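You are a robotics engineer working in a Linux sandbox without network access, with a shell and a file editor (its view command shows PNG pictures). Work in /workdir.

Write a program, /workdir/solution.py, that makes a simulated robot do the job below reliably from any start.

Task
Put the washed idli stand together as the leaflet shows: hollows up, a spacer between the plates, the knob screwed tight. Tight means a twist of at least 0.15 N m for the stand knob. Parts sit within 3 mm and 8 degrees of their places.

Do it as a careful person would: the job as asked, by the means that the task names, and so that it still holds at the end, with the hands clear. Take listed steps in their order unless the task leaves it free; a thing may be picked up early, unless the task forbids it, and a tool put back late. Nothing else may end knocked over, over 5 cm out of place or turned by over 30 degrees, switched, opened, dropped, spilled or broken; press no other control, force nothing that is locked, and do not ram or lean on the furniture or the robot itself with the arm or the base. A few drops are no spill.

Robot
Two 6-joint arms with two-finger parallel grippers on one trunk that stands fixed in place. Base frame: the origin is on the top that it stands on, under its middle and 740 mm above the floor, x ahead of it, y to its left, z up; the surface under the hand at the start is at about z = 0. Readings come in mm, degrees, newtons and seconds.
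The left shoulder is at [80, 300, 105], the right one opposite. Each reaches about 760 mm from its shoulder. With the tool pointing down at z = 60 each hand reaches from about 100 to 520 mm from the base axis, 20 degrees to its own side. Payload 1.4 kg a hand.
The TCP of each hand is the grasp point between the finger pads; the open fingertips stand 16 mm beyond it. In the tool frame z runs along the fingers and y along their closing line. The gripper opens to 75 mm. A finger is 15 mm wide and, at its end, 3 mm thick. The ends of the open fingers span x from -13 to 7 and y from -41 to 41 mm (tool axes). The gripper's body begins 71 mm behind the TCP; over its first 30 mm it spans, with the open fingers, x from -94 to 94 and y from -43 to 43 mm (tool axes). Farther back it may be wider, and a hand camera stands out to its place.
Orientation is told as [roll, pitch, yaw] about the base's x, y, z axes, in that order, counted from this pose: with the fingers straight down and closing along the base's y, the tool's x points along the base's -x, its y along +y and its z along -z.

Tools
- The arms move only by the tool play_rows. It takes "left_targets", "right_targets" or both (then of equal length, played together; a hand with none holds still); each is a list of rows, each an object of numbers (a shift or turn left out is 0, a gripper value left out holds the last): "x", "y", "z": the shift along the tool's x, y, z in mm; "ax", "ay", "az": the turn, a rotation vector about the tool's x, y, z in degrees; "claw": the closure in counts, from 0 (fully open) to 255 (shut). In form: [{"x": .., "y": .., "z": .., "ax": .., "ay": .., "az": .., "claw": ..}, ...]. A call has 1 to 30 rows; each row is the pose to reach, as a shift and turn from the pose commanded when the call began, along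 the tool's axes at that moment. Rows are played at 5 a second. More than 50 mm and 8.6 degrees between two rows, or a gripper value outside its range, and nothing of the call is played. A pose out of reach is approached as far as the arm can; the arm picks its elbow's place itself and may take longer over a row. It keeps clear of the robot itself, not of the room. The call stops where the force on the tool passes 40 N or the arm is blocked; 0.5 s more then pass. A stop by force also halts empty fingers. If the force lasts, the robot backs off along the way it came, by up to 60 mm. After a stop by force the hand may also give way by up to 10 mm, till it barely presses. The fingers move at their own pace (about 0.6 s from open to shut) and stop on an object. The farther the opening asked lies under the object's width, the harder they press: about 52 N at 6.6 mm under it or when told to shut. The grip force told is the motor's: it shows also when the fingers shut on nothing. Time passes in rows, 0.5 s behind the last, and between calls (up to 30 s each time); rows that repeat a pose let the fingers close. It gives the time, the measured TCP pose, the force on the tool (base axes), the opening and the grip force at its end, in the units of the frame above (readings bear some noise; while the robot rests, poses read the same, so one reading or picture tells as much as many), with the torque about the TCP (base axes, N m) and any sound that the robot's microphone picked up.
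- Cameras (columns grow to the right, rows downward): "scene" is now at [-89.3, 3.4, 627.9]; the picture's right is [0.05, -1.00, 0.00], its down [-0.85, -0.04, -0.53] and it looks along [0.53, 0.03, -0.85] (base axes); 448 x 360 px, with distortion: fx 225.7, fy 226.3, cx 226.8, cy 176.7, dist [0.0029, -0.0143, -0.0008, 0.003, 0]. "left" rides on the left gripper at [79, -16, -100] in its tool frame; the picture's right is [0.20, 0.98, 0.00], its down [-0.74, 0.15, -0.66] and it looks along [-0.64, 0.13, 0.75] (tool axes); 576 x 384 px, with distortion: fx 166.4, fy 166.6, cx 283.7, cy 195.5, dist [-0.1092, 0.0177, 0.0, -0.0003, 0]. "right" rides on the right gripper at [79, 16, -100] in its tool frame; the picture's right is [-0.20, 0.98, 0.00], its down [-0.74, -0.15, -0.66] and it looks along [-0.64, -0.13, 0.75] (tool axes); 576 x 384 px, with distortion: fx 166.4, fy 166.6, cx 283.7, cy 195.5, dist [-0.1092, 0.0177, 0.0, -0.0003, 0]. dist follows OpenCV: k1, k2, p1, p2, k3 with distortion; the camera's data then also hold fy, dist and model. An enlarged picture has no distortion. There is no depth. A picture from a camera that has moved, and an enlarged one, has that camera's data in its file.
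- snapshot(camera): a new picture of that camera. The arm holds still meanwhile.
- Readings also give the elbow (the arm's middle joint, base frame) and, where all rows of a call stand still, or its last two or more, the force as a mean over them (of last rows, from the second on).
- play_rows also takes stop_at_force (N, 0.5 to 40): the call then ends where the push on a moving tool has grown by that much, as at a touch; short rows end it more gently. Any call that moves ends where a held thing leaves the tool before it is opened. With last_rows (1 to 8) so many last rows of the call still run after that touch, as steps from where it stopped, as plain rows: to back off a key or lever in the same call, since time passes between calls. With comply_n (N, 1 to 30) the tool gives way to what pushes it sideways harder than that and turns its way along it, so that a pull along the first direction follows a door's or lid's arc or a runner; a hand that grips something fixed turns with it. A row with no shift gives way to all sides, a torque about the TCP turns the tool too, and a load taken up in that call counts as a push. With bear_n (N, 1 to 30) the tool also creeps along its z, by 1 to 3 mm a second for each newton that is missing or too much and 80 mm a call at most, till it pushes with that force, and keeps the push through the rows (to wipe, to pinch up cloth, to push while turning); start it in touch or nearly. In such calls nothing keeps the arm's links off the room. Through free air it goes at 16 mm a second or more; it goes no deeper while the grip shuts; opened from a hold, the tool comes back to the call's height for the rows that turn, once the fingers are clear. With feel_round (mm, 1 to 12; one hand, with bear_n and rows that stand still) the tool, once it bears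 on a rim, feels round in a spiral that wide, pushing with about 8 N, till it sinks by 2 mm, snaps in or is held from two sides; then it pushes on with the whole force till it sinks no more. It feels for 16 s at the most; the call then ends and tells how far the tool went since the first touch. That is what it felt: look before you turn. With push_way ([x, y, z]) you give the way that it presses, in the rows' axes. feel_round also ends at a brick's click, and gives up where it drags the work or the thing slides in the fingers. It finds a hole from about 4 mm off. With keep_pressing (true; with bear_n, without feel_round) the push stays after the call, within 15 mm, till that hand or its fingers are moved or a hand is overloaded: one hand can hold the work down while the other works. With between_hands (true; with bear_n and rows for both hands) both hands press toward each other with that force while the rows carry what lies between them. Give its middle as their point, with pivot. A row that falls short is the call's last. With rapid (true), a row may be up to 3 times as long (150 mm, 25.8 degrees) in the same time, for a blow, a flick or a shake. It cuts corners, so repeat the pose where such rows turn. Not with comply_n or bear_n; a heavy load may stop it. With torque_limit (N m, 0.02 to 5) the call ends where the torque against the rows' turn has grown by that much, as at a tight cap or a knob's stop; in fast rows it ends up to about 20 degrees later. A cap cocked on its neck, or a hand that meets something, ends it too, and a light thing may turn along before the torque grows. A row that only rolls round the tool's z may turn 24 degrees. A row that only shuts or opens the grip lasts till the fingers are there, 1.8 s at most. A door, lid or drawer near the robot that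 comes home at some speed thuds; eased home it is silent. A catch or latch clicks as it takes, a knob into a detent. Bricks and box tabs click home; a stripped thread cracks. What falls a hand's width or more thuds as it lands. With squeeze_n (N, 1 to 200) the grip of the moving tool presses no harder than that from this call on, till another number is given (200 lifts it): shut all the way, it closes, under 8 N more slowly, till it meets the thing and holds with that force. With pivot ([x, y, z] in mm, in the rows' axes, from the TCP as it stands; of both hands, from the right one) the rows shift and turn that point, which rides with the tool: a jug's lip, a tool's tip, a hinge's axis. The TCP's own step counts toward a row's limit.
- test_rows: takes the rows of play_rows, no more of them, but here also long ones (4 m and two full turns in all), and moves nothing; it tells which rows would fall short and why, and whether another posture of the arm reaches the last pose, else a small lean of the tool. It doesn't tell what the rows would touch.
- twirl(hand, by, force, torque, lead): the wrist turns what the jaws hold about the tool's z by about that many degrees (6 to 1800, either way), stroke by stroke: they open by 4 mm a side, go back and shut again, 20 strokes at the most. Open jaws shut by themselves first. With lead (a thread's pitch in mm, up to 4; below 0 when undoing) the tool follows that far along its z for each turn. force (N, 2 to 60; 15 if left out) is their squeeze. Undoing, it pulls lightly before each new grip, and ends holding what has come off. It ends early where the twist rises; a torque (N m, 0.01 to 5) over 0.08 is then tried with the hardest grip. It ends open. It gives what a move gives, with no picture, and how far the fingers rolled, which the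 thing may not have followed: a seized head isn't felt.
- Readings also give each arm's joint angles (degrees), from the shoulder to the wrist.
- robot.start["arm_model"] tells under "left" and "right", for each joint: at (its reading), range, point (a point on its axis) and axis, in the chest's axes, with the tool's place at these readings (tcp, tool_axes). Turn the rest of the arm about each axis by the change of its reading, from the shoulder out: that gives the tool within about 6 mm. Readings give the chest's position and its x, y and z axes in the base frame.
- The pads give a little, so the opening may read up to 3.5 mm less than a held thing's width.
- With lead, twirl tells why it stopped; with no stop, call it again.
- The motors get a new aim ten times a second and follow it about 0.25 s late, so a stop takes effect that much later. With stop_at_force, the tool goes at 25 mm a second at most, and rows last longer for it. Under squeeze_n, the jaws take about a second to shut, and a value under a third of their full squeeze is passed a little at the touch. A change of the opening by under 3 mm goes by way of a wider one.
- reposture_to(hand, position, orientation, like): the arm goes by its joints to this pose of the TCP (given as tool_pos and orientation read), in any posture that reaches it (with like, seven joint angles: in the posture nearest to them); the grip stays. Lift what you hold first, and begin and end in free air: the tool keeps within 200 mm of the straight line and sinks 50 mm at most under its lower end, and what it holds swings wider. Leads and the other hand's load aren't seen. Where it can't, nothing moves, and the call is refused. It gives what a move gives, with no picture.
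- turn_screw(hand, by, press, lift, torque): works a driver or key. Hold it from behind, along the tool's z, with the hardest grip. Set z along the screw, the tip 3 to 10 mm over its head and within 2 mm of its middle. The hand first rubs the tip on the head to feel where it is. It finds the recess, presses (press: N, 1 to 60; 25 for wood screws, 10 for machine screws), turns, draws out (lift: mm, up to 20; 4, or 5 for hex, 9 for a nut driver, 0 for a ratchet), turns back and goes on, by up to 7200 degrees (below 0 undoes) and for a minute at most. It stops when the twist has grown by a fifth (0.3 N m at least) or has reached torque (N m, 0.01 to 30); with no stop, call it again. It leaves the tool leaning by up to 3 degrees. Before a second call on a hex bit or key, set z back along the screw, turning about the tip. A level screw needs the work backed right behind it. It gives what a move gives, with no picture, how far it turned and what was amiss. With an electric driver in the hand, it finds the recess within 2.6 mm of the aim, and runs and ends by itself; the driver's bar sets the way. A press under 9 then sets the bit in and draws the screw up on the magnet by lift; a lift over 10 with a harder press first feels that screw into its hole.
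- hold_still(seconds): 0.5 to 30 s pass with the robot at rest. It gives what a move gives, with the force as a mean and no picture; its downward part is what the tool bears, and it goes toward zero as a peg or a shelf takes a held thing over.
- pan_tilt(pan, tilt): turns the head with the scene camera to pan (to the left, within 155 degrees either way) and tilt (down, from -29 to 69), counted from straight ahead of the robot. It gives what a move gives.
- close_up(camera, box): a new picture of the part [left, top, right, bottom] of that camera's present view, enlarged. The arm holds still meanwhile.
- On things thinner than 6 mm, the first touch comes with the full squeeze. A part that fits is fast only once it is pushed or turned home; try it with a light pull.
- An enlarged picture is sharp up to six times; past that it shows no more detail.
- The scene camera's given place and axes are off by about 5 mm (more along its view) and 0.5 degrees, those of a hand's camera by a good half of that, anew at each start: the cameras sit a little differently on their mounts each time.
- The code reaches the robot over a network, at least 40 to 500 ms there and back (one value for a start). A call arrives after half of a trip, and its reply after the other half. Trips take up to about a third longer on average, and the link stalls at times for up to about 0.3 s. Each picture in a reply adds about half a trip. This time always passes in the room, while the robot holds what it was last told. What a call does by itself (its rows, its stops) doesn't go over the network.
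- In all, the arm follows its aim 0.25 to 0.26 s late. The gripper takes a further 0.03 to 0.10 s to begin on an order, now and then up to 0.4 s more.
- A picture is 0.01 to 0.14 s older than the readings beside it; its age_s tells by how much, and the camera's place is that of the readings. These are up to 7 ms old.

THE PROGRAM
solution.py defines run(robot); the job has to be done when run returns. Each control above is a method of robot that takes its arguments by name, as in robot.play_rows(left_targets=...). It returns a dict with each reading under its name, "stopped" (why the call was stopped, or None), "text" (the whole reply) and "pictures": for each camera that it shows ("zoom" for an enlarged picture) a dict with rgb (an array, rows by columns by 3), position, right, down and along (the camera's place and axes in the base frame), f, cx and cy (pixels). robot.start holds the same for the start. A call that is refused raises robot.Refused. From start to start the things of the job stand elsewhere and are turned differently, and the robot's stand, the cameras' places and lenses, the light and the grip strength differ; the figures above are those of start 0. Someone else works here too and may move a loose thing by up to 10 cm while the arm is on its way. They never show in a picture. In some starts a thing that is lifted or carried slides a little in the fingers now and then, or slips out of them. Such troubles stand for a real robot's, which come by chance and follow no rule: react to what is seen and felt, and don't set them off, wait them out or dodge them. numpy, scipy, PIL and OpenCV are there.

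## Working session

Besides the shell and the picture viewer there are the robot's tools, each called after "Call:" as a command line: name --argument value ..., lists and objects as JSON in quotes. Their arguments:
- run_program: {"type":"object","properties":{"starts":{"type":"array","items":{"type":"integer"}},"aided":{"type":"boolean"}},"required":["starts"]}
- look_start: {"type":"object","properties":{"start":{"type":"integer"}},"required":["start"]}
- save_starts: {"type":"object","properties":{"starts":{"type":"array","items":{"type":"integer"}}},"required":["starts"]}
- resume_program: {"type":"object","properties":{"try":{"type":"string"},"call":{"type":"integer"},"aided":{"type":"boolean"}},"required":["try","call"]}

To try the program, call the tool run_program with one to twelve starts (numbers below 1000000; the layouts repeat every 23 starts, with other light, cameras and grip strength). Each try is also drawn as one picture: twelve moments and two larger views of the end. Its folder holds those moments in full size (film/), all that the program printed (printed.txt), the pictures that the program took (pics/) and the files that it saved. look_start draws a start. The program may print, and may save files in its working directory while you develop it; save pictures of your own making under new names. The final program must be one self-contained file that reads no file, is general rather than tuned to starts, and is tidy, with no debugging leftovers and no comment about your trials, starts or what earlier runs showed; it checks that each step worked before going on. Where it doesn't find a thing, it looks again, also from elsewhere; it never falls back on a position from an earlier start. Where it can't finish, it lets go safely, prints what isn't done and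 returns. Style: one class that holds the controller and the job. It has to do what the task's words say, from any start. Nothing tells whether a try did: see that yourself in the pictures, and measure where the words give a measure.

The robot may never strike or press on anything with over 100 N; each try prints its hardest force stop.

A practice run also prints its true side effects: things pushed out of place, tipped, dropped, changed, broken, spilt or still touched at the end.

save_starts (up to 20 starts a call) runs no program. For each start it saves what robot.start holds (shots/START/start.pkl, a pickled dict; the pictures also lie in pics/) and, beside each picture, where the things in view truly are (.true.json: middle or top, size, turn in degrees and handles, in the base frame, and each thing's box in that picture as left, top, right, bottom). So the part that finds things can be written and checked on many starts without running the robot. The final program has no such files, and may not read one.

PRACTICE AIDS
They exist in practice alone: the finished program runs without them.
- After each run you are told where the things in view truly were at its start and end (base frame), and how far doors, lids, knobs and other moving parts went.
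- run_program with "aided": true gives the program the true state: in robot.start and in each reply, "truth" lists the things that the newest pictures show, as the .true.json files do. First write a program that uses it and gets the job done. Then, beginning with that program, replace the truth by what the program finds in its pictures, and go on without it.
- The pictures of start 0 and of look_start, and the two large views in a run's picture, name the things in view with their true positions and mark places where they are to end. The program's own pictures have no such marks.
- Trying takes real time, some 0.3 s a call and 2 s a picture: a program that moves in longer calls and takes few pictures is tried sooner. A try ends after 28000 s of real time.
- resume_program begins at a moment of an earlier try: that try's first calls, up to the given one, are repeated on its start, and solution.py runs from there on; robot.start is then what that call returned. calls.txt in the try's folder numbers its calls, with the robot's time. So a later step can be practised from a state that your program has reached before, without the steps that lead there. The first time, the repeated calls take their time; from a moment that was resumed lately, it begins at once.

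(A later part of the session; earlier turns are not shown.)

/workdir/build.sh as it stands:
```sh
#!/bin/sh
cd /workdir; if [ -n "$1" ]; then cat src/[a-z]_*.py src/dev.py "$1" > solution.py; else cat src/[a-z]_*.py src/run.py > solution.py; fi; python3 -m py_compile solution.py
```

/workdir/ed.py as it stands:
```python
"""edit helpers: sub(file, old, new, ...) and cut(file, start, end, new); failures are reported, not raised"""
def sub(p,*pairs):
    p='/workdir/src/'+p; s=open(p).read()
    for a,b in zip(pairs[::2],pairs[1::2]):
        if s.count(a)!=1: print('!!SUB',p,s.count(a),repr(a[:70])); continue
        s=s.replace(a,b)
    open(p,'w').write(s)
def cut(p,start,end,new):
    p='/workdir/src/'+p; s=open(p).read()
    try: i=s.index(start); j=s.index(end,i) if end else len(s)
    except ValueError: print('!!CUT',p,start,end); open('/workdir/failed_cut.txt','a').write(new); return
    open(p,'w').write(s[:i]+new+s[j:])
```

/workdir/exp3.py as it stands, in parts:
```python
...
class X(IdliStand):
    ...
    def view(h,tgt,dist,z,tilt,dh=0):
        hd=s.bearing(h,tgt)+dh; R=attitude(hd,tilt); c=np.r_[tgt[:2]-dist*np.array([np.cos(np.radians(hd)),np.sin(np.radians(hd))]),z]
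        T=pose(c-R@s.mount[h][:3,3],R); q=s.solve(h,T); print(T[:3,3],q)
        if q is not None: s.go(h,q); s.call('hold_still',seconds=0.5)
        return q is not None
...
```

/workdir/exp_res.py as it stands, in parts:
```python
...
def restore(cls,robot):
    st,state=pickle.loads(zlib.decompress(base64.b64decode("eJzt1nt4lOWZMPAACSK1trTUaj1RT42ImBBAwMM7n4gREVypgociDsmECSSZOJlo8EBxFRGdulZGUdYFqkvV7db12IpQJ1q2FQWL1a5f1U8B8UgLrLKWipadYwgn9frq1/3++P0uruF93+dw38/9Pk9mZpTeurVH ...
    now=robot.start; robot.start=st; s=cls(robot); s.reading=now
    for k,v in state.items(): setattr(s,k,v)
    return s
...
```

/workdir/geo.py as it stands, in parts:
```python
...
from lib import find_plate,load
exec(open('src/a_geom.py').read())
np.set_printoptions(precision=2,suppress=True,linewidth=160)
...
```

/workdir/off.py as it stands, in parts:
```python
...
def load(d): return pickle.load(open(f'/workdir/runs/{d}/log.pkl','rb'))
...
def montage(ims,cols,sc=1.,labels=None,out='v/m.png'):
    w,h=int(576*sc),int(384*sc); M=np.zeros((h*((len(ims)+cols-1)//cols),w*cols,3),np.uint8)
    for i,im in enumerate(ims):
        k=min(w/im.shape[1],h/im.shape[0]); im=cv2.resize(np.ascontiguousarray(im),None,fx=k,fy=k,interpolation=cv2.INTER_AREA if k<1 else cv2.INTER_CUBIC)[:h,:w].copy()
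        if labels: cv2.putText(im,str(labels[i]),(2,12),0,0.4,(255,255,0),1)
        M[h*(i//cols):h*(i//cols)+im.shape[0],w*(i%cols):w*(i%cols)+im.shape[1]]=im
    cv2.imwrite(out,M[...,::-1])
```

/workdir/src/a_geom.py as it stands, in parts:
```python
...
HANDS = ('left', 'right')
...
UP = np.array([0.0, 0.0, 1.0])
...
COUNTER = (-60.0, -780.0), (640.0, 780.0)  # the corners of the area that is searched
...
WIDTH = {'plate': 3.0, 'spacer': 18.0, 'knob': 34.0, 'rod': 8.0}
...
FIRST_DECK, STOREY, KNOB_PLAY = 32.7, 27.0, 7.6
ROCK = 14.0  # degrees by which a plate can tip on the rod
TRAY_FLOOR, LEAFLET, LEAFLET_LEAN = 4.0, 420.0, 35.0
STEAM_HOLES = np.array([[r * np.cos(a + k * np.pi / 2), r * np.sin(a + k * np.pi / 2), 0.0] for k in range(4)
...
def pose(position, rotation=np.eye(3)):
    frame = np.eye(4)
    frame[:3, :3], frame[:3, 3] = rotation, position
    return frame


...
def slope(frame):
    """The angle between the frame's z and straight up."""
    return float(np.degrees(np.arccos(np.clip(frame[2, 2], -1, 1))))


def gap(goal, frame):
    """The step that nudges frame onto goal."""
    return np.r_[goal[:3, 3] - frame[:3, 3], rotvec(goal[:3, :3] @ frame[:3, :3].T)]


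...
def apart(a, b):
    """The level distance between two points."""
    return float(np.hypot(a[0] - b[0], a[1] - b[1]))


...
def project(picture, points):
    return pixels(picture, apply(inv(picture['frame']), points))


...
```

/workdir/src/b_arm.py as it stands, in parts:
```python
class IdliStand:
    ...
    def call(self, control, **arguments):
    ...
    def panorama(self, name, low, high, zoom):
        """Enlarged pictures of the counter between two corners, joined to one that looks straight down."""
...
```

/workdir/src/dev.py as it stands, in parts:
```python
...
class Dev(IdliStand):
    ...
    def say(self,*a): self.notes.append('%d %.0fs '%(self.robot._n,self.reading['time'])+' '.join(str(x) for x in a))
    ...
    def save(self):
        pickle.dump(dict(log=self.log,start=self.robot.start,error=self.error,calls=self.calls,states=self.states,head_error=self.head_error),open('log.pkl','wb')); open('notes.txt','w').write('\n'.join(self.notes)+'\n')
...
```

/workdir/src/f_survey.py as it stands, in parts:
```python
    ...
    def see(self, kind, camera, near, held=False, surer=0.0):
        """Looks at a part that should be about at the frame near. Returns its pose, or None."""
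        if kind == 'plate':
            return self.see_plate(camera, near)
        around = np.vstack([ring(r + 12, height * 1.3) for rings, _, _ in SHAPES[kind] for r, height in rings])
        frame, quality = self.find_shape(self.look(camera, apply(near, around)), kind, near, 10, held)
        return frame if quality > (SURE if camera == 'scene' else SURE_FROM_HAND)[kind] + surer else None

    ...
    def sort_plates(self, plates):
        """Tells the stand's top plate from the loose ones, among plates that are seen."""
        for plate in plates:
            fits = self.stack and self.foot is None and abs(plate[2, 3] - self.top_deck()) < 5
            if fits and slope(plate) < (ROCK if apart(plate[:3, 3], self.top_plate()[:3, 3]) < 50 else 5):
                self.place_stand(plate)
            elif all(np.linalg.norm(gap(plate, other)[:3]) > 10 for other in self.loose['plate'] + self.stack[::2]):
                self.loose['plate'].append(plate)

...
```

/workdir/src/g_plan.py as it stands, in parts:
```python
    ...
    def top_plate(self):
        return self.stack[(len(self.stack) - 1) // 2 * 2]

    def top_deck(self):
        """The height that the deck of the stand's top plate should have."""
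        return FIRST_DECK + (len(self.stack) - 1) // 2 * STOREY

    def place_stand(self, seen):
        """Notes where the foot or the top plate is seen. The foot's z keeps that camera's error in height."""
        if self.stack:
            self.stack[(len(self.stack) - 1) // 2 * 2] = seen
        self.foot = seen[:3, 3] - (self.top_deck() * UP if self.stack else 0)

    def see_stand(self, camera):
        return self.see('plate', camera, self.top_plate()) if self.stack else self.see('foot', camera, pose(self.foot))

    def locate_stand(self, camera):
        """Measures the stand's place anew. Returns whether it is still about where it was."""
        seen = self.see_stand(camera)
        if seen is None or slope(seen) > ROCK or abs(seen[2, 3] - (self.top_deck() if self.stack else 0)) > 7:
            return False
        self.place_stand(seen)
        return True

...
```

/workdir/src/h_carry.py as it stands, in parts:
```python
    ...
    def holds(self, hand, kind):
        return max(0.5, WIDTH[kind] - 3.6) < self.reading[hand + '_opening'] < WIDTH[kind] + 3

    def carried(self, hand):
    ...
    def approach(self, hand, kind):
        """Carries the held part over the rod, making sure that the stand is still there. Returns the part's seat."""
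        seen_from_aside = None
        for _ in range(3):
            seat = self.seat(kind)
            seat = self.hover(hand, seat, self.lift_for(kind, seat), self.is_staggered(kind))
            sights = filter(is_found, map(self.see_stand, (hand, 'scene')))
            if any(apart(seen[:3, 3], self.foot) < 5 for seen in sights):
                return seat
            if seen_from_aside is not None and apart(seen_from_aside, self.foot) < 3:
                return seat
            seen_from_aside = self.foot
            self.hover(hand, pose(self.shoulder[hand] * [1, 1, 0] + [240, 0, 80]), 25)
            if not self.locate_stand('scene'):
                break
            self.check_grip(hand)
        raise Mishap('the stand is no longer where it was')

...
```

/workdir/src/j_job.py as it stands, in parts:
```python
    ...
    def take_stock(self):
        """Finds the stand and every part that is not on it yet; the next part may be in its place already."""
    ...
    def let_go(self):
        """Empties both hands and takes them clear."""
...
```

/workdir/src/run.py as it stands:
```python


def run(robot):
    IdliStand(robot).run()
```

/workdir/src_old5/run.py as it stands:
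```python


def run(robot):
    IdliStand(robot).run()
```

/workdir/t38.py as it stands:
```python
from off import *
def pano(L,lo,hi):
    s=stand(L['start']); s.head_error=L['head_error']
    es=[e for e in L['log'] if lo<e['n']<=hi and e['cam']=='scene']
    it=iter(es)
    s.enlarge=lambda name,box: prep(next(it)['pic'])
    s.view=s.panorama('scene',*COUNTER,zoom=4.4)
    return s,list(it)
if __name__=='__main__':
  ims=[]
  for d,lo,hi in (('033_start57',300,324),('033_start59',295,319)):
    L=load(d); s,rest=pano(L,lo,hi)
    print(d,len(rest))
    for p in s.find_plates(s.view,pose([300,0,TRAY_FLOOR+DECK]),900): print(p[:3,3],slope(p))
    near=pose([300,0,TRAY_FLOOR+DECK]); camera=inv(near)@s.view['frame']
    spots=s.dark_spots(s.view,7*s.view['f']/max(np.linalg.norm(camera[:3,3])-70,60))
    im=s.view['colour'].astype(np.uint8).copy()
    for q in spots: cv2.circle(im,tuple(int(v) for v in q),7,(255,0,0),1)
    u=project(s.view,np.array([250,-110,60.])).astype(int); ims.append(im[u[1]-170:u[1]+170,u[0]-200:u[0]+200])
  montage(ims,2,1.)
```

Call:
run_program --starts '[94,95,96,97,98,99,100,101,102,103]'

```text
start 94: the program ran to its end; ended at 712 s after 712 calls; force stops 0; side effects: none; picture: runs/035_start94/film.png
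truly, at the start (base frame, mm): idli stand foot middle [160.0, 13.0, 65.0], turned -137.0 degrees; idli plate middle [221.0, 259.0, 16.0], turned -94.0 degrees; spacer sleeve middle [185.0, 522.0, 12.0], turned -171.0 degrees; idli plate middle [240.0, -265.0, 16.0], turned -70.0 degrees; idli plate middle [388.0, 358.0, 16.0], turned -54.0 degrees; spacer sleeve middle [282.0, 96.0, 12.0], turned -150.0 degrees; idli plate middle [400.0, -375.0, 16.0], turned -30.0 degrees; stand knob middle [424.0, -230.0, 24.0], turned -90.0 degrees; light green tray middle [320.0, -320.0, 6.0], turned -90.0 degrees; green tray middle [305.0, 308.0, 6.0], turned -94.0 degrees; leaflet middle [598.0, -38.0, 133.0], turned -89.0 degrees
truly, at the end (base frame, mm): idli stand foot middle [159.0, 14.0, 65.0], turned -137.0 degrees; idli plate middle [159.0, 14.0, 31.0], turned -125.0 degrees; idli plate middle [160.0, 14.0, 58.0], turned -75.0 degrees; idli plate middle [160.0, 13.0, 85.0], turned -119.0 degrees; idli plate middle [160.0, 14.0, 112.0], turned 16.0 degrees; stand knob middle [424.0, -230.0, 24.0], turned -90.0 degrees
DROP plate #2 row 12/13 at z 159, 0 from the rod
Trying again: the right arm was stopped on its way: slip.
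Trying again: the spacer is no longer where it was.
Trying again: the left hand was stopped: stopped in row 3 (left hand): the force on the tool changed by as much as was asked; the commanded pose now lies on the row's line, as far along as the tool got.
DROP plate #6 row 15/18 at z 178, 20 from the rod
Trying again: the right arm was stopped on its way: slip.
The idli stand is put together and its knob is tight.

start 95: the program ran to its end; ended at 488 s after 598 calls; force stops 0; side effects: none; picture: runs/035_start95/film.png
truly, at the start (base frame, mm): idli stand foot middle [170.0, -24.0, 65.0], turned 32.0 degrees; idli plate middle [290.0, 215.0, 16.0], turned -90.0 degrees; spacer sleeve middle [38.0, 154.0, 12.0], turned -138.0 degrees; idli plate middle [265.0, -249.0, 16.0], turned -72.0 degrees; spacer sleeve middle [262.0, -551.0, 12.0], turned -169.0 degrees; idli plate middle [450.0, 325.0, 16.0], turned -50.0 degrees; spacer sleeve middle [511.0, 74.0, 12.0], turned 85.0 degrees; idli plate middle [421.0, -364.0, 16.0], turned -32.0 degrees; stand knob middle [450.0, -220.0, 24.0], turned -92.0 degrees; green tray middle [370.0, 270.0, 6.0], turned -90.0 degrees; light green tray middle [343.0, -306.0, 6.0], turned -92.0 degrees; leaflet middle [645.0, -50.0, 133.0], turned -90.0 degrees
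truly, at the end (base frame, mm): idli plate middle [170.0, -24.0, 62.0], turned -141.0 degrees; idli plate middle [171.0, -23.0, 31.0], turned -9.0 degrees; spacer sleeve middle [262.0, -551.0, 12.0], turned -169.0 degrees; idli plate middle [450.0, 325.0, 16.0], turned -50.0 degrees; spacer sleeve middle [171.0, -23.0, 79.0], turned 48.0 degrees; idli plate middle [304.0, -59.0, 26.0], turned 34.0 degrees; stand knob middle [450.0, -220.0, 24.0], turned -92.0 degrees
DROP plate #4 row 16/20 at z 174, 38 from the rod
Trying again: the right arm was stopped on its way: slip.
Trying again: the stand cannot be found.
Trying again: the stand cannot be found.
Not done, as the stand cannot be found. Still to do: put on a plate, put on a spacer, put on a plate, put on a knob, tighten the knob.

start 96: the program ran to its end; ended at 515 s after 578 calls; force stops 0; side effects: none; picture: runs/035_start96/film.png
truly, at the start (base frame, mm): idli stand foot middle [362.0, 124.0, 65.0], turned 13.0 degrees; idli plate middle [230.0, 349.0, 16.0], turned -98.0 degrees; spacer sleeve middle [208.0, 163.0, 12.0], turned -128.0 degrees; idli plate middle [240.0, -201.0, 16.0], turned -72.0 degrees; spacer sleeve middle [229.0, -384.0, 16.0], turned -59.0 degrees; idli plate middle [404.0, 436.0, 16.0], turned -58.0 degrees; spacer sleeve middle [510.0, 168.0, 12.0], turned -56.0 degrees; idli plate middle [396.0, -317.0, 16.0], turned -32.0 degrees; stand knob middle [425.0, -173.0, 24.0], turned -92.0 degrees; light green tray middle [318.0, -259.0, 6.0], turned -92.0 degrees; green tray middle [317.0, 393.0, 6.0], turned -98.0 degrees; leaflet middle [645.0, 50.0, 133.0], turned -90.0 degrees
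truly, at the end (base frame, mm): idli stand foot middle [363.0, 114.0, 65.0], turned 14.0 degrees; idli plate middle [364.0, 114.0, 31.0], turned -120.0 degrees; idli plate middle [364.0, 114.0, 85.0], turned -30.0 degrees; spacer sleeve middle [363.0, 114.0, 99.0], turned 47.0 degrees; idli plate middle [364.0, 114.0, 58.0], turned -75.0 degrees; spacer sleeve middle [364.0, 114.0, 45.0], turned -69.0 degrees; idli plate middle [364.0, 113.0, 112.0], turned 15.0 degrees; stand knob middle [425.0, -173.0, 24.0], turned -92.0 degrees
DROP plate #0 row 10/12 at z 172, 0 from the rod
Trying again: the left arm was stopped on its way: slip.
DROP plate #2 row 7/14 at z 144, 149 from the rod
Trying again: the left arm was stopped on its way: slip.
The idli stand is put together and its knob is tight.

start 97: the program ran to its end; ended at 638 s after 625 calls; force stops 0; side effects: none; picture: runs/035_start97/film.png
truly, at the start (base frame, mm): idli stand foot middle [300.0, -93.0, 65.0], turned -70.0 degrees; idli plate middle [275.0, 255.0, 16.0], turned -92.0 degrees; idli plate middle [253.0, -329.0, 16.0], turned -63.0 degrees; spacer sleeve middle [261.0, -513.0, 16.0], turned 130.0 degrees; idli plate middle [439.0, 360.0, 16.0], turned -52.0 degrees; spacer sleeve middle [360.0, 81.0, 12.0], turned 6.0 degrees; idli plate middle [425.0, -418.0, 16.0], turned -23.0 degrees; stand knob middle [432.0, -271.0, 24.0], turned -83.0 degrees; green tray middle [357.0, 308.0, 6.0], turned -92.0 degrees; light green tray middle [339.0, -374.0, 6.0], turned -83.0 degrees; leaflet middle [645.0, -50.0, 133.0], turned -90.0 degrees
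truly, at the end (base frame, mm): idli stand foot middle [300.0, -91.0, 65.0], turned -70.0 degrees; idli plate middle [300.0, -92.0, 58.0], turned -146.0 degrees; idli plate middle [300.0, -92.0, 31.0], turned -100.0 degrees; idli plate middle [300.0, -92.0, 112.0], turned -146.0 degrees; spacer sleeve middle [299.0, -92.0, 45.0], turned -9.0 degrees; idli plate middle [300.0, -92.0, 85.0], turned -11.0 degrees; stand knob middle [432.0, -272.0, 24.0], turned -83.0 degrees
DROP plate #0 row 10/12 at z 172, 0 from the rod
Trying again: the right arm was stopped on its way: slip.
Trying again: the right arm was stopped on its way: stopped in row 7 (right hand): the held thing left the tool; the commanded pose is now the measured one.
DROP plate #6 row 15/20 at z 171, 67 from the rod
Trying again: the left arm was stopped on its way: slip.
The idli stand is put together and its knob is tight.

start 98: the program ran to its end; ended at 565 s after 599 calls; force stops 0; side effects: none; picture: runs/035_start98/film.png
truly, at the start (base frame, mm): idli stand foot middle [395.0, -74.0, 65.0], turned 87.0 degrees; idli plate middle [237.0, 196.0, 16.0], turned -92.0 degrees; idli plate middle [260.0, -351.0, 16.0], turned -76.0 degrees; spacer sleeve middle [302.0, -176.0, 12.0], turned 52.0 degrees; idli plate middle [400.0, 300.0, 16.0], turned -52.0 degrees; spacer sleeve middle [458.0, 41.0, 12.0], turned 134.0 degrees; idli plate middle [408.0, -477.0, 16.0], turned -36.0 degrees; stand knob middle [446.0, -335.0, 24.0], turned -96.0 degrees; green tray middle [319.0, 248.0, 6.0], turned -92.0 degrees; light green tray middle [334.0, -414.0, 6.0], turned -96.0 degrees; leaflet middle [645.0, -75.0, 133.0], turned -91.0 degrees
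truly, at the end (base frame, mm): idli stand foot middle [395.0, -74.0, 65.0], turned 87.0 degrees; idli plate middle [395.0, -73.0, 58.0], turned -85.0 degrees; idli plate middle [395.0, -73.0, 31.0], turned -40.0 degrees; idli plate middle [394.0, -74.0, 85.0], turned -130.0 degrees; spacer sleeve middle [394.0, -74.0, 45.0], turned 129.0 degrees; idli plate middle [394.0, -74.0, 112.0], turned 5.0 degrees; stand knob middle [446.0, -335.0, 24.0], turned -96.0 degrees
DROP plate #0 row 9/14 at z 167, 79 from the rod
Trying again: the right arm was stopped on its way: slip.
DROP plate #4 row 8/16 at z 153, 192 from the rod
Trying again: the left arm was stopped on its way: slip.
The idli stand is put together and its knob is tight.

start 99: the program ran to its end; ended at 2584 s after 1713 calls; force stops 0; side effects: none; picture: runs/035_start99/film.png
truly, at the start (base frame, mm): idli stand foot middle [366.0, -127.0, 65.0], turned 126.0 degrees; idli plate middle [258.0, 252.0, 16.0], turned -94.0 degrees; spacer sleeve middle [207.0, 364.0, 16.0], turned -100.0 degrees; idli plate middle [226.0, -338.0, 16.0], turned -69.0 degrees; spacer sleeve middle [196.0, -524.0, 16.0], turned -28.0 degrees; idli plate middle [426.0, 350.0, 16.0], turned -54.0 degrees; spacer sleeve middle [244.0, 75.0, 12.0], turned -83.0 degrees; idli plate middle [388.0, -446.0, 16.0], turned -29.0 degrees; stand knob middle [409.0, -300.0, 24.0], turned -89.0 degrees; green tray middle [342.0, 301.0, 6.0], turned -94.0 degrees; light green tray middle [307.0, -392.0, 6.0], turned -89.0 degrees; leaflet middle [645.0, -50.0, 133.0], turned -90.0 degrees
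truly, at the end (base frame, mm): idli stand foot middle [297.0, -78.0, 65.0], turned 121.0 degrees; idli plate middle [298.0, -78.0, 58.0], turned -95.0 degrees; spacer sleeve middle [297.0, -79.0, 99.0], turned 147.0 degrees; idli plate middle [468.0, -306.0, 32.0], turned 54.0 degrees; idli plate middle [297.0, -78.0, 85.0], turned -50.0 degrees; idli plate middle [298.0, -79.0, 31.0], turned 40.0 degrees; stand knob middle [409.0, -301.0, 24.0], turned -89.0 degrees
DROP plate #0 row 12/13 at z 159, 0 from the rod
Trying again: the right arm was stopped on its way: slip.
Trying again: the plate cannot be made out in the fingers.
Trying again: the plate is not between the fingers.
Trying again: the plate is not between the fingers.
Trying again: the plate cannot be made out in the fingers.
DROP plate #4 row 14/19 at z 162, 82 from the rod
Trying again: the left arm was stopped on its way: slip.
Trying again: no plate is found within reach.
Trying again: no plate is found within reach.
Trying again: no plate is found within reach.
Not done, as no plate is found within reach. Still to do: put on a plate, put on a knob, tighten the knob, carry the stand back.

start 100: the program ran to its end; ended at 1041 s after 721 calls; force stops 0; side effects: none; picture: runs/035_start100/film.png
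truly, at the start (base frame, mm): idli stand foot middle [376.0, -60.0, 65.0], turned 29.0 degrees; idli plate middle [251.0, 228.0, 16.0], turned 104.0 degrees; spacer sleeve middle [96.0, 53.0, 12.0], turned -54.0 degrees; idli plate middle [240.0, -315.0, 16.0], turned -70.0 degrees; spacer sleeve middle [128.0, -486.0, 8.0], turned 78.0 degrees; idli plate middle [490.0, 338.0, 15.0], turned -128.0 degrees; idli plate middle [400.0, -425.0, 16.0], turned -30.0 degrees; stand knob middle [424.0, -280.0, 24.0], turned -90.0 degrees; green tray middle [320.0, 270.0, 6.0], turned -90.0 degrees; light green tray middle [320.0, -370.0, 6.0], turned -90.0 degrees; leaflet middle [595.0, -50.0, 133.0], turned -90.0 degrees
truly, at the end (base frame, mm): idli stand foot middle [376.0, -60.0, 65.0], turned 29.0 degrees; idli plate middle [376.0, -60.0, 58.0], turned 75.0 degrees; idli plate middle [376.0, -60.0, 31.0], turned -62.0 degrees; idli plate middle [375.0, -61.0, 112.0], turned 165.0 degrees; idli plate middle [376.0, -60.0, 85.0], turned 30.0 degrees; stand knob middle [424.0, -280.0, 24.0], turned -90.0 degrees
DROP plate #2 row 12/13 at z 159, 0 from the rod
Trying again: the right arm was stopped on its way: slip.
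DROP plate #4 row 10/15 at z 164, 86 from the rod
Trying again: the right arm was stopped on its way: slip.
The idli stand is put together and its knob is tight.

start 101: the program ran to its end; ended at 419 s after 384 calls; force stops 0; side effects: none; picture: runs/035_start101/film.png
truly, at the start (base frame, mm): idli stand foot middle [425.0, 83.0, 65.0], turned 148.0 degrees; idli plate middle [278.0, 455.0, 16.0], turned -88.0 degrees; spacer sleeve middle [471.0, 250.0, 12.0], turned 51.0 degrees; idli plate middle [241.0, -164.0, 16.0], turned -68.0 degrees; spacer sleeve middle [367.0, -90.0, 16.0], turned 6.0 degrees; idli plate middle [435.0, 570.0, 16.0], turned -48.0 degrees; spacer sleeve middle [184.0, 216.0, 12.0], turned -30.0 degrees; idli plate middle [405.0, -268.0, 16.0], turned -28.0 degrees; stand knob middle [424.0, -122.0, 24.0], turned -88.0 degrees; light green tray middle [323.0, -216.0, 6.0], turned -88.0 degrees; green tray middle [357.0, 513.0, 6.0], turned -88.0 degrees; leaflet middle [635.0, 76.0, 133.0], turned -87.0 degrees
truly, at the end (base frame, mm): idli stand foot middle [425.0, 83.0, 65.0], turned 148.0 degrees; idli plate middle [278.0, 455.0, 16.0], turned -88.0 degrees; spacer sleeve middle [425.0, 82.0, 61.0], turned 45.0 degrees; idli plate middle [425.0, 83.0, 42.0], turned -27.0 degrees; spacer sleeve middle [367.0, -90.0, 16.0], turned 6.0 degrees; idli plate middle [435.0, 570.0, 16.0], turned -48.0 degrees; spacer sleeve middle [184.0, 216.0, 12.0], turned -30.0 degrees; idli plate middle [463.0, -10.0, 29.0], turned 8.0 degrees; stand knob middle [424.0, -122.0, 24.0], turned -88.0 degrees
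DROP plate #2 row 13/15 at z 159, 13 from the rod
Trying again: the right arm was stopped on its way: slip.
Trying again: the plate is not between the fingers.
Trying again: the plate is not between the fingers.
Not done, as the plate is not between the fingers. Still to do: put on a plate, put on a spacer, put on a plate, put on a spacer, put on a plate, put on a knob, tighten the knob.

start 102: the program ran to its end; ended at 760 s after 643 calls; force stops 0; side effects: none; picture: runs/035_start102/film.png
truly, at the start (base frame, mm): idli stand foot middle [385.0, 74.0, 65.0], turned 160.0 degrees; idli plate middle [268.0, 315.0, 16.0], turned -93.0 degrees; spacer sleeve middle [293.0, 490.0, 16.0], turned -74.0 degrees; idli plate middle [238.0, -231.0, 16.0], turned -62.0 degrees; spacer sleeve middle [247.0, -414.0, 16.0], turned 27.0 degrees; idli plate middle [519.0, 420.0, 15.0], turned 42.0 degrees; spacer sleeve middle [516.0, 120.0, 12.0], turned -75.0 degrees; idli plate middle [413.0, -316.0, 16.0], turned -22.0 degrees; stand knob middle [415.0, -169.0, 24.0], turned -82.0 degrees; green tray middle [351.0, 365.0, 6.0], turned -93.0 degrees; light green tray middle [325.0, -273.0, 6.0], turned -82.0 degrees; leaflet middle [645.0, 50.0, 133.0], turned -90.0 degrees
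truly, at the end (base frame, mm): idli stand foot middle [385.0, 74.0, 65.0], turned 160.0 degrees; idli plate middle [386.0, 74.0, 31.0], turned -130.0 degrees; spacer sleeve middle [385.0, 74.0, 72.0], turned -145.0 degrees; idli plate middle [386.0, 73.0, 58.0], turned -84.0 degrees; idli plate middle [386.0, 74.0, 85.0], turned -39.0 degrees; spacer sleeve middle [386.0, 75.0, 45.0], turned -84.0 degrees; idli plate middle [386.0, 74.0, 112.0], turned 6.0 degrees; stand knob middle [415.0, -169.0, 24.0], turned -82.0 degrees
DROP plate #0 row 10/13 at z 179, 15 from the rod
Trying again: the left arm was stopped on its way: slip.
DROP plate #2 row 12/15 at z 161, 43 from the rod
Trying again: the left arm was stopped on its way: slip.
Trying again: the right hand was stopped: out of reach.
The idli stand is put together and its knob is tight.

start 103: the program ran to its end; ended at 571 s after 482 calls; force stops 0; side effects: none; picture: runs/035_start103/film.png
truly, at the start (base frame, mm): idli stand foot middle [260.0, -126.0, 65.0], turned -127.0 degrees; idli plate middle [283.0, 130.0, 16.0], turned -91.0 degrees; spacer sleeve middle [214.0, 255.0, 16.0], turned -167.0 degrees; idli plate middle [239.0, -353.0, 16.0], turned -74.0 degrees; spacer sleeve middle [284.0, -658.0, 12.0], turned 31.0 degrees; idli plate middle [446.0, 237.0, 16.0], turned -51.0 degrees; spacer sleeve middle [262.0, 237.0, 16.0], turned -38.0 degrees; idli plate middle [391.0, -474.0, 16.0], turned -34.0 degrees; stand knob middle [425.0, -331.0, 24.0], turned -94.0 degrees; green tray middle [365.0, 183.0, 6.0], turned -91.0 degrees; light green tray middle [315.0, -413.0, 6.0], turned -94.0 degrees; leaflet middle [635.0, -200.0, 133.0], turned -86.0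 degrees
truly, at the end (base frame, mm): idli stand foot middle [186.0, -84.0, 65.0], turned -154.0 degrees; idli plate middle [292.0, -5.0, 24.0], turned -131.0 degrees; spacer sleeve middle [214.0, 255.0, 16.0], turned -167.0 degrees; idli plate middle [277.0, -144.0, 12.0], turned 14.0 degrees; spacer sleeve middle [284.0, -658.0, 12.0], turned 31.0 degrees; idli plate middle [446.0, 237.0, 16.0], turned -51.0 degrees; spacer sleeve middle [320.0, -132.0, 11.0], turned 121.0 degrees; idli plate middle [391.0, -474.0, 16.0], turned -34.0 degrees; stand knob middle [425.0, -331.0, 24.0], turned -94.0 degrees
DROP plate #0 row 8/13 at z 169, 105 from the rod
Trying again: the right arm was stopped on its way: slip.
Trying again: the plate is no longer where it was.
DROP plate #2 row 10/13 at z 164, 37 from the rod
Trying again: the right arm was stopped on its way: slip.
Trying again: the stand is no longer where it was.
Not done, as the stand is no longer where it was. Still to do: put on a plate, put on a spacer, put on a plate, put on a spacer, put on a plate, put on a knob, tighten the knob.
```

```bash
cd /workdir; cat > t42.py <<'E'
# last survey panorama around a point, for runs
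from t38 import *
import re
ims=[];lab=[]
for arg in sys.argv[1:]:
    d,k,x,y=arg.split(':'); L=load(d)
    ns=[int(l.split()[0]) for l in open(f'runs/{d}/notes.txt') if l.split()[2:]==['survey']]
    s,_=pano(L,ns[int(k)],ns[int(k)]+30)
    im=s.view['colour'].astype(np.uint8).copy(); im=np.pad(im,((300,300),(300,300),(0,0)))
    u=project(s.view,np.array([float(x),float(y),30.])).astype(int)+300; ims.append(im[u[1]-192:u[1]+192,u[0]-288:u[0]+288]); lab.append(f'{d} {ns[int(k)]}')
montage(ims,2,1.,lab)
E
python3 t42.py 035_start95:-1:240:-40 035_start99:-1:420:-240 035_start101:-1:430:40 035_start103:-1:250:-80 035_start99:1:366:-127 035_start103:1:260:-126
```

```text
(no output)
```

View /workdir/v/m.png

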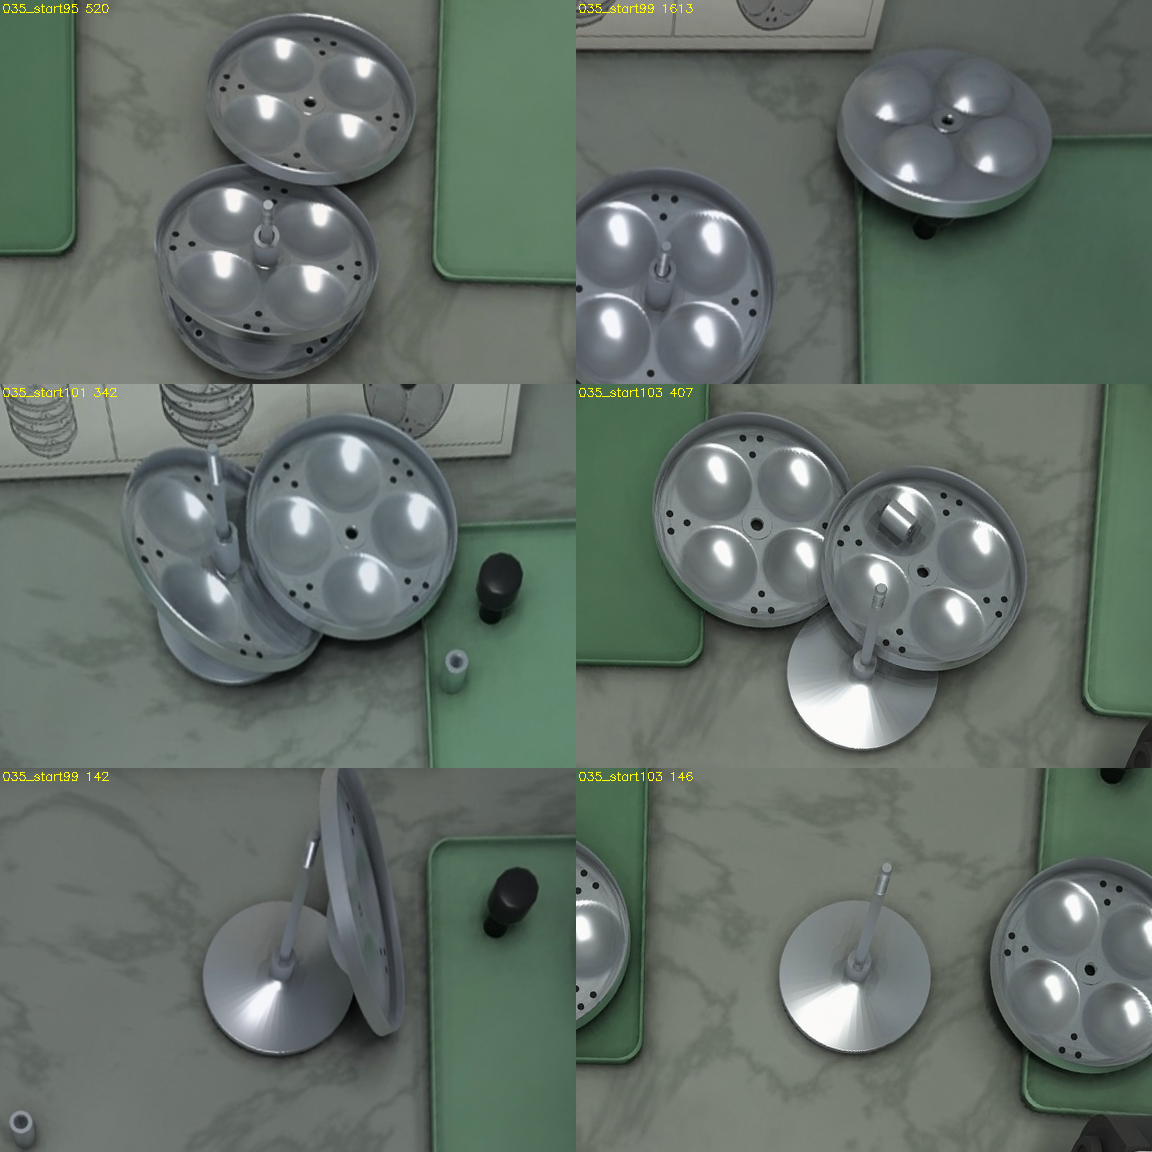

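```bash
cd /workdir && for s in 95 101 103; do echo == $s; tac runs/035_start$s/notes.txt | sed '/DROP/q' | tac | grep -v "peer\|see [sk][a-z]* scene\|let_go\|inspect" | sed "s/, 'spacer'.*//" | cut -c1-200 | head -22; done
```

```text
== 95
348 307s DROP plate #4 row 16/20 at z 174, 38 from the rod
349 312s !! approach the right arm was stopped on its way: slip
353 318s plate_seated
354 318s     see plate scene  [176.6 -20.3  86.4] -> [ -0.6  -1.5 -22.5  -2.6  22.2 -41.8] 
354 318s   = plate_seated False
354 318s survey
374 318s   = None {'plate': '([453.3 328.6  17.8]/0 [310.  -56.   28.4]/18)'
374 318s search
440 370s   = None {'plate': '([453.3 328.6  17.8]/0 [310.  -56.   28.4]/18)'
442 375s survey
461 375s   = None {'plate': '([453.3 328.6  17.8]/0 [310.  -56.   28.4]/18)'
461 375s search
518 426s   = None {'plate': '([453.3 328.6  17.8]/0 [310.  -56.   28.4]/18)'
520 431s survey
540 431s   = None {'plate': '([453.2 328.5  17.8]/0 [310.  -56.   28.4]/18)'
540 431s search
597 483s   = None {'plate': '([453.2 328.5  17.8]/0 [310.  -56.   28.4]/18)'
== 101
243 244s DROP plate #2 row 13/15 at z 159, 13 from the rod
244 250s !! approach the right arm was stopped on its way: slip
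248 256s plate_seated
249 256s     see plate scene  [425.4  85.2  59.7] -> None 
249 256s   = plate_seated False
249 256s survey
275 256s   = [425.4  85.2  -0. ] {'plate': '([431.7 572.2  17.7]/0 [275.9 456.3  17.7]/0 [462.   -7.8  31.2]/6 [424.5  84.4  43.9]/28)'
275 256s search
275 256s   = [425.4  85.2  -0. ] {'plate': '([431.7 572.2  17.7]/0 [275.9 456.3  17.7]/0 [462.   -7.8  31.2]/6 [424.5  84.4  43.9]/28)'
275 256s add plate
276 256s     see plate scene  [425.4  85.2  32.7] -> None 
276 256s plan_relay spacer [367.  -88.1  16. ]/0
280 256s pick left plate [424.5  84.4  43.9]/28 [-31.2  71.7  17.7]/142
284 293s     see plate left  [424.5  84.4  43.9] -> [ 0.1 -0.7 -0.3  0.   0.1 -0. ] 
291 299s     see plate left  [424.6  83.7  43.6] -> None 
292 299s     see plate scene  [424.6  83.7  43.6] -> None 
292 299s !! pick the plate is not between the fingers
296 307s plate_seated
297 307s     see plate scene  [425.4  85.2  59.7] -> None 
297 307s   = plate_seated False
297 307s survey
323 307s   = [425.4  85.2  -0. ] {'plate': '([431.7 572.2  17.7]/0 [275.9 456.3  17.7]/0 [462.   -7.8  31.2]/6 [424.5  84.4  44. ]/28)'
== 103
324 368s DROP plate #2 row 10/13 at z 164, 37 from the rod
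325 374s !! approach the right arm was stopped on its way: slip
326 375s set_down right [300.6 158.2  18. ]/0
328 379s lower right plate [300.6 158.2  18. ]/0
331 382s     see plate scene held [300.2 157.2  18.6] -> None 
332 382s     see plate right held [300.2 157.2  18.6] -> None 
332 382s !! lower the plate cannot be made out in the fingers
336 391s plate_seated
337 391s     see plate scene  [ 260.8 -122.7   59.6] -> [ -0.6   1.2 -15.8 -28.   -2.4 -46.2] 
337 391s   = plate_seated False
337 391s survey
363 391s   = [ 260.8 -122.7   -0.1] {'plate': '([ 390.6 -470.3   17.9]/0 [447.2 240.2  17.5]/0 [313.6 -25.8  27.4]/10 [ 260.1 -121.5   43.9]/27)'
363 391s search
363 391s   = [ 260.8 -122.7   -0.1] {'plate': '([ 390.6 -470.3   17.9]/0 [447.2 240.2  17.5]/0 [313.6 -25.8  27.4]/10 [ 260.1 -121.5   43.9]/27)'
363 391s add plate
364 391s     see plate scene  [ 260.8 -122.7   32.6] -> [ -0.6   1.2  11.2 -26.1   8.2  -2.1] 
368 391s pick right plate [ 260.1 -121.5   43.9]/27 [ 22.2 -74.9  17.7]/142
372 426s     see plate right  [ 260.1 -121.5   43.9] -> [-0.5 -0.3 -0.1 -0.9  0.2  0.1] 
377 431s     see plate right  [ 259.7 -121.8   43.8] -> None 
378 431s     see plate scene  [ 259.7 -121.8   43.8] -> [ 1.   0.  -0.9  0.6 -0.3 -0.2] 
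381 437s     see plate scene held [ 260.  -123.2  149.7] -> [-0.7 -0.8 -0.5 -0.2 -0.5  1. ] 
381 437s approach right plate
```

```bash
cd /workdir && python3 - <<'E'
from off import *
import collections
for d in sorted(glob.glob('runs/028_*'))[::3]+['runs/035_start94','runs/035_start97','runs/028_start88','runs/033_start60']:
    L=load(d[5:]); out=collections.defaultdict(list); sq={}
    for n,c,k,r in L['calls']:
        if 'left_opening' not in r: continue
        for h in HANDS:
            o,g=r[h+'_opening'],r[h+'_grasp_force']
            for kind in ('plate','spacer','knob'):
                if max(.5,WIDTH[kind]-3.6)<o<WIDTH[kind]+3: out[kind].append((g,o,n))
    print(d,{k:[tuple(x) for x in sorted(v) if x[0]<8][-2:]+[min(x for x in v if x[0]>=8)] if any(x[0]>=8 for x in v) else None for k,v in out.items()})
E
```

```text
runs/028_start49 {'spacer': [(0.2, 16.6, 664), (0.2, 16.6, 680), (52.2, 15.8, 292)], 'plate': [(52.3, 2.1, 145)], 'knob': [(0.2, 32.1, 463), (0.2, 32.1, 466), (12.8, 32.7, 541)]}
runs/028_start52 {'spacer': [(0.2, 17.0, 442), (0.2, 17.0, 443), (54.4, 16.3, 338)], 'plate': [(54.4, 3.2, 474)], 'knob': [(0.2, 32.5, 311), (7.9, 32.7, 597), (8.3, 32.7, 596)]}
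runs/028_start87 {'spacer': [(0.3, 15.7, 290), (0.3, 16.8, 357), (53.3, 16.6, 279)], 'plate': [(53.4, 2.5, 434)], 'knob': [(0.1, 32.7, 349), (0.2, 31.9, 175), (12.1, 32.9, 557)]}
runs/028_start90 {'spacer': [(0.2, 17.7, 383), (0.3, 16.3, 119), (54.3, 16.8, 222)], 'plate': [(54.3, 1.5, 355)], 'knob': [(0.2, 31.8, 468), (0.2, 31.8, 473), (8.2, 33.0, 677)]}
runs/035_start94 {'spacer': [(0.2, 17.5, 377), (0.2, 17.6, 668), (59.4, 16.5, 601)], 'plate': [(0.1, 5.5, 300), (0.2, 5.5, 303), (59.4, 2.9, 447)], 'knob': None}
runs/035_start97 {'spacer': [(0.2, 17.8, 511), (0.2, 17.8, 597), (54.4, 15.8, 508)], 'plate': [(0.1, 5.5, 145), (0.1, 5.5, 146), (54.2, 3.2, 396)], 'knob': None}
runs/028_start88 {'spacer': [(0.2, 17.0, 352), (0.3, 16.7, 751), (52.3, 15.9, 190)], 'plate': [(52.1, 1.5, 373)], 'knob': [(0.1, 32.3, 277), (0.2, 31.7, 307), (11.9, 32.7, 610)]}
runs/033_start60 {'spacer': None, 'plate': [(50.6, 2.1, 284)]}
```

```bash
cd /workdir && cat > p1.py <<'E'
from ed import *
sub('a_geom.py','ROCK = 14.0  # degrees by which a plate can tip on the rod\n','')
sub('f_survey.py','''            fits = self.stack and self.foot is None and abs(plate[2, 3] - self.top_deck()) < 5
            if fits and slope(plate) < (ROCK if apart(plate[:3, 3], self.top_plate()[:3, 3]) < 50 else 5):
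''','''            if self.stack and self.foot is None and self.is_top_plate(plate):
''')
cut('g_plan.py','    def place_stand(','    def see_stand(','''    def is_top_plate(self, plate):
        """Whether a plate can be the stand's top one. A load on its rim tips that on the rod, which also raises it."""
        tipped = slope(plate) if apart(plate[:3, 3], self.top_plate()[:3, 3]) < 50 else 0
        return slope(plate) < 5 + min(tipped, 30) and -5 < plate[2, 3] - self.top_deck() < 5 + tipped / 3

    def place_stand(self, seen):
        """Notes where the foot or the top plate is seen. The foot's z keeps that camera's error in height."""
        if self.stack:
            self.stack[(len(self.stack) - 1) // 2 * 2] = seen
        self.foot = (seen[:3, 3] - (self.top_deck() * UP if self.stack else 0)) * [1, 1, slope(seen) < 4]

''')
sub('g_plan.py','''        if seen is None or slope(seen) > ROCK or abs(seen[2, 3] - (self.top_deck() if self.stack else 0)) > 7:
            return False
''','''        if seen is None or not (self.is_top_plate(seen) if self.stack else abs(seen[2, 3]) < 7):
            return False
''','''    def see_stand(self, camera):
        return self.see('plate', camera, self.top_plate()) if self.stack else self.see('foot', camera, pose(self.foot))
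''','''    def stand_pose(self):
        return self.top_plate() if self.stack else pose(self.foot)

    def see_stand(self, camera):
        return self.see('plate' if self.stack else 'foot', camera, self.stand_pose())
''')
sub('h_carry.py','''        return max(0.5, WIDTH[kind] - 3.6) < self.reading[hand + '_opening'] < WIDTH[kind] + 3
''','''        opening, force = self.reading[hand + '_opening'], self.reading[hand + '_grasp_force']
        return max(0.5, WIDTH[kind] - 3.6) < opening < WIDTH[kind] + 3 and force > 2
''','''            if any(apart(seen[:3, 3], self.foot) < 5 for seen in sights):
''','''            if any(np.abs(gap(seen, self.stand_pose()) * [1, 1, 0, 1, 1, 1]).max() < 5 for seen in sights):
''')
E
python3 p1.py; python3 - <<'E'
from off import *
import re
# how far is the top plate's z from nominal in hand views? (is_top_plate uses +-5, was +-7)
dz=[];sl=[]
for d in sorted(glob.glob('runs/028_*')+glob.glob('runs/026_*')):
    L=load(d[5:]); z=[]
    for e in L['log']:
        if e['tag']=='plate' and e['seen'] is not None and e['stack'] and e['foot'] is not None and apart(e['near'][:3,3],e['foot'])<3:
            top=FIRST_DECK+(len(e['stack'])-1)//2*STOREY
            if abs(e['near'][2,3]-top)<10: z.append(e['seen'][2,3]-top); sl.append(slope(e['seen']))
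    dz+=z
print(len(dz),np.percentile(dz,[0,1,50,99,100]),np.percentile(sl,[50,99,100]))
E
```

```text
1623 [-12.63  -7.59  -0.21   2.     5.82] [0.13 1.87 3.7 ]
```

```bash
cd /workdir && cat > p1.py <<'E'
from ed import *
sub('g_plan.py','''        tipped = slope(plate) if apart(plate[:3, 3], self.top_plate()[:3, 3]) < 50 else 0
        return slope(plate) < 5 + min(tipped, 30) and -5 < plate[2, 3] - self.top_deck() < 5 + tipped / 3
''','''        steepest = 35 if apart(plate[:3, 3], self.top_plate()[:3, 3]) < 50 else 5
        return slope(plate) < steepest and -7 < plate[2, 3] - self.top_deck() < 7 + slope(plate) / 4
''')
E
python3 p1.py; cat > exp.py <<'E'
class Part(Dev):
    def add(s,kind):
        super().add(kind)
        if len(s.stack)>=s.until: s.tight=True; s.home=None
ATTEMPTS=4
def run(robot):
    s=restore(Part,robot); s.until=len(s.stack)+2
    s.call('hold_still',seconds=0.5); s.let_go()
    s.view=s.panorama('scene',*COUNTER,zoom=4.4)
    try: s.take_stock(); s.run()
    except Exception: s.say(traceback.format_exc()); raise
    finally: s.save()
E
for r in 035_start95 035_start101 035_start103 033_start57 033_start59; do python3 -c "
from off import *
print('$r',list(load('$r')['states']))"; grep -A3 DROP runs/$r/notes.txt | cut -c1-40 | tr '\n' '|'; echo; done
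```

```text
035_start95 [123, 170, 219, 278, 326]
348 307s DROP plate #4 row 16/20 at z 17|349 312s !! approach the right arm was s|349 312s let_go|353 318s plate_seated|
035_start101 [121, 176, 222, 275, 323, 368]
243 244s DROP plate #2 row 13/15 at z 15|244 250s !! approach the right arm was s|244 250s let_go|248 256s plate_seated|
035_start103 [120, 174, 217, 262, 302, 363, 433]
140 155s DROP plate #0 row 8/13 at z 169|141 160s   SND ['heard: thud']|141 160s !! approach the right arm was s|141 160s let_go|--|324 368s DROP plate #2 row 10/13 at z 16|325 374s !! approach the right arm was s|325 374s let_go|326 375s set_down right [300.6 158.2  18|
033_start57 [121, 167, 212, 272]
295 254s DROP spacer at [270.  -82.8 163|296 258s   SND ['heard: thud']|296 258s !! approach the right arm was s|296 258s let_go|
033_start59 [120, 168, 212, 270]
290 348s DROP spacer at [ 269.7 -113.   |291 354s !! approach the right arm was s|291 354s let_go|295 361s survey|
```

```bash
cd /workdir && cat > mkres2.py <<'E'
"""mkres2.py exp.py RUN:state ... -> exp_res.py whose restore() picks the run by the arms' models"""
from off import *
import base64,zlib
D={}
for a in sys.argv[2:]:
    run,k=a.split(':'); L=load(run); st=dict(L['start']); st['pictures']={k_:dict(v,rgb=np.zeros_like(v['rgb'])) for k_,v in st['pictures'].items()}
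    D[run]=(st,L['states'][int(k)],[(r['time'],r['left_tool_pos'],r['right_tool_pos']) for n,c,kk,r in L['calls'] if 'left_tool_pos' in r])
blob=base64.b64encode(zlib.compress(pickle.dumps(D))).decode()
open('exp_res.py','w').write(f'''import base64,zlib,pickle
def restore(cls,robot):
    D=pickle.loads(zlib.decompress(base64.b64decode("{blob}"))); now=robot.start
    key=min(D,key=lambda k:min(abs(t-now['time'])+np.abs(np.r_[l,r]-np.r_[now['left_tool_pos'],now['right_tool_pos']]).sum() for t,l,r in D[k][2]))
    st,state,_=D[key]; print(key)
    robot.start=st; s=cls(robot); s.reading=now
    for k,v in state.items(): setattr(s,k,v)
    return s
'''+open(sys.argv[1]).read())
E
python3 mkres2.py exp.py 035_start95:326 035_start101:222 035_start103:302 033_start57:272 033_start59:270 && ./build.sh exp_res.py
```

```text
(no output)
```

Call:
resume_program --try "035_start95" --call 353

```text
start 95: the program ran to its end; ended at 422 s after 138 calls; force stops 0; side effects: none; picture: runs/036_start95/film.png
truly, at the start (base frame, mm): idli stand foot middle [170.0, -24.0, 65.0], turned 32.0 degrees; idli plate middle [290.0, 215.0, 16.0], turned -90.0 degrees; spacer sleeve middle [38.0, 154.0, 12.0], turned -138.0 degrees; idli plate middle [265.0, -249.0, 16.0], turned -72.0 degrees; spacer sleeve middle [262.0, -551.0, 12.0], turned -169.0 degrees; idli plate middle [450.0, 325.0, 16.0], turned -50.0 degrees; spacer sleeve middle [511.0, 74.0, 12.0], turned 85.0 degrees; idli plate middle [421.0, -364.0, 16.0], turned -32.0 degrees; stand knob middle [450.0, -220.0, 24.0], turned -92.0 degrees; green tray middle [370.0, 270.0, 6.0], turned -90.0 degrees; light green tray middle [343.0, -306.0, 6.0], turned -92.0 degrees; leaflet middle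 [645.0, -50.0, 133.0], turned -90.0 degrees
truly, at the end (base frame, mm): idli stand foot middle [171.0, -23.0, 65.0], turned 32.0 degrees; idli plate middle [170.0, -23.0, 58.0], turned -143.0 degrees; idli plate middle [171.0, -23.0, 31.0], turned -9.0 degrees; spacer sleeve middle [170.0, -23.0, 99.0], turned -49.0 degrees; idli plate middle [450.0, 325.0, 16.0], turned -50.0 degrees; spacer sleeve middle [170.0, -23.0, 72.0], turned 47.0 degrees; idli plate middle [170.0, -23.0, 85.0], turned 82.0 degrees; stand knob middle [450.0, -220.0, 24.0], turned -92.0 degrees
035_start95
The idli stand is put together and its knob is tight.
```

Call:
resume_program --try "035_start101" --call 248

```text
start 101: the program ran to its end; ended at 470 s after 232 calls; force stops 0; side effects: none; picture: runs/037_start101/film.png
truly, at the start (base frame, mm): idli stand foot middle [425.0, 83.0, 65.0], turned 148.0 degrees; idli plate middle [278.0, 455.0, 16.0], turned -88.0 degrees; spacer sleeve middle [471.0, 250.0, 12.0], turned 51.0 degrees; idli plate middle [241.0, -164.0, 16.0], turned -68.0 degrees; spacer sleeve middle [367.0, -90.0, 16.0], turned 6.0 degrees; idli plate middle [435.0, 570.0, 16.0], turned -48.0 degrees; spacer sleeve middle [184.0, 216.0, 12.0], turned -30.0 degrees; idli plate middle [405.0, -268.0, 16.0], turned -28.0 degrees; stand knob middle [424.0, -122.0, 24.0], turned -88.0 degrees; light green tray middle [323.0, -216.0, 6.0], turned -88.0 degrees; green tray middle [357.0, 513.0, 6.0], turned -88.0 degrees; leaflet middle [635.0, 76.0, 133.0], turned -87.0 degrees
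truly, at the end (base frame, mm): idli stand foot middle [416.0, 110.0, 65.0], turned 149.0 degrees; idli plate middle [278.0, 455.0, 16.0], turned -88.0 degrees; spacer sleeve middle [415.0, 111.0, 45.0], turned 46.0 degrees; idli plate middle [415.0, 111.0, 31.0], turned -29.0 degrees; spacer sleeve middle [416.0, 111.0, 72.0], turned 28.0 degrees; idli plate middle [435.0, 570.0, 16.0], turned -48.0 degrees; spacer sleeve middle [184.0, 216.0, 12.0], turned -30.0 degrees; idli plate middle [416.0, 110.0, 58.0], turned 16.0 degrees; stand knob middle [424.0, -122.0, 24.0], turned -88.0 degrees
035_start101
Trying again: the right arm cannot bring the plate to its place.
The idli stand is put together and its knob is tight.
```

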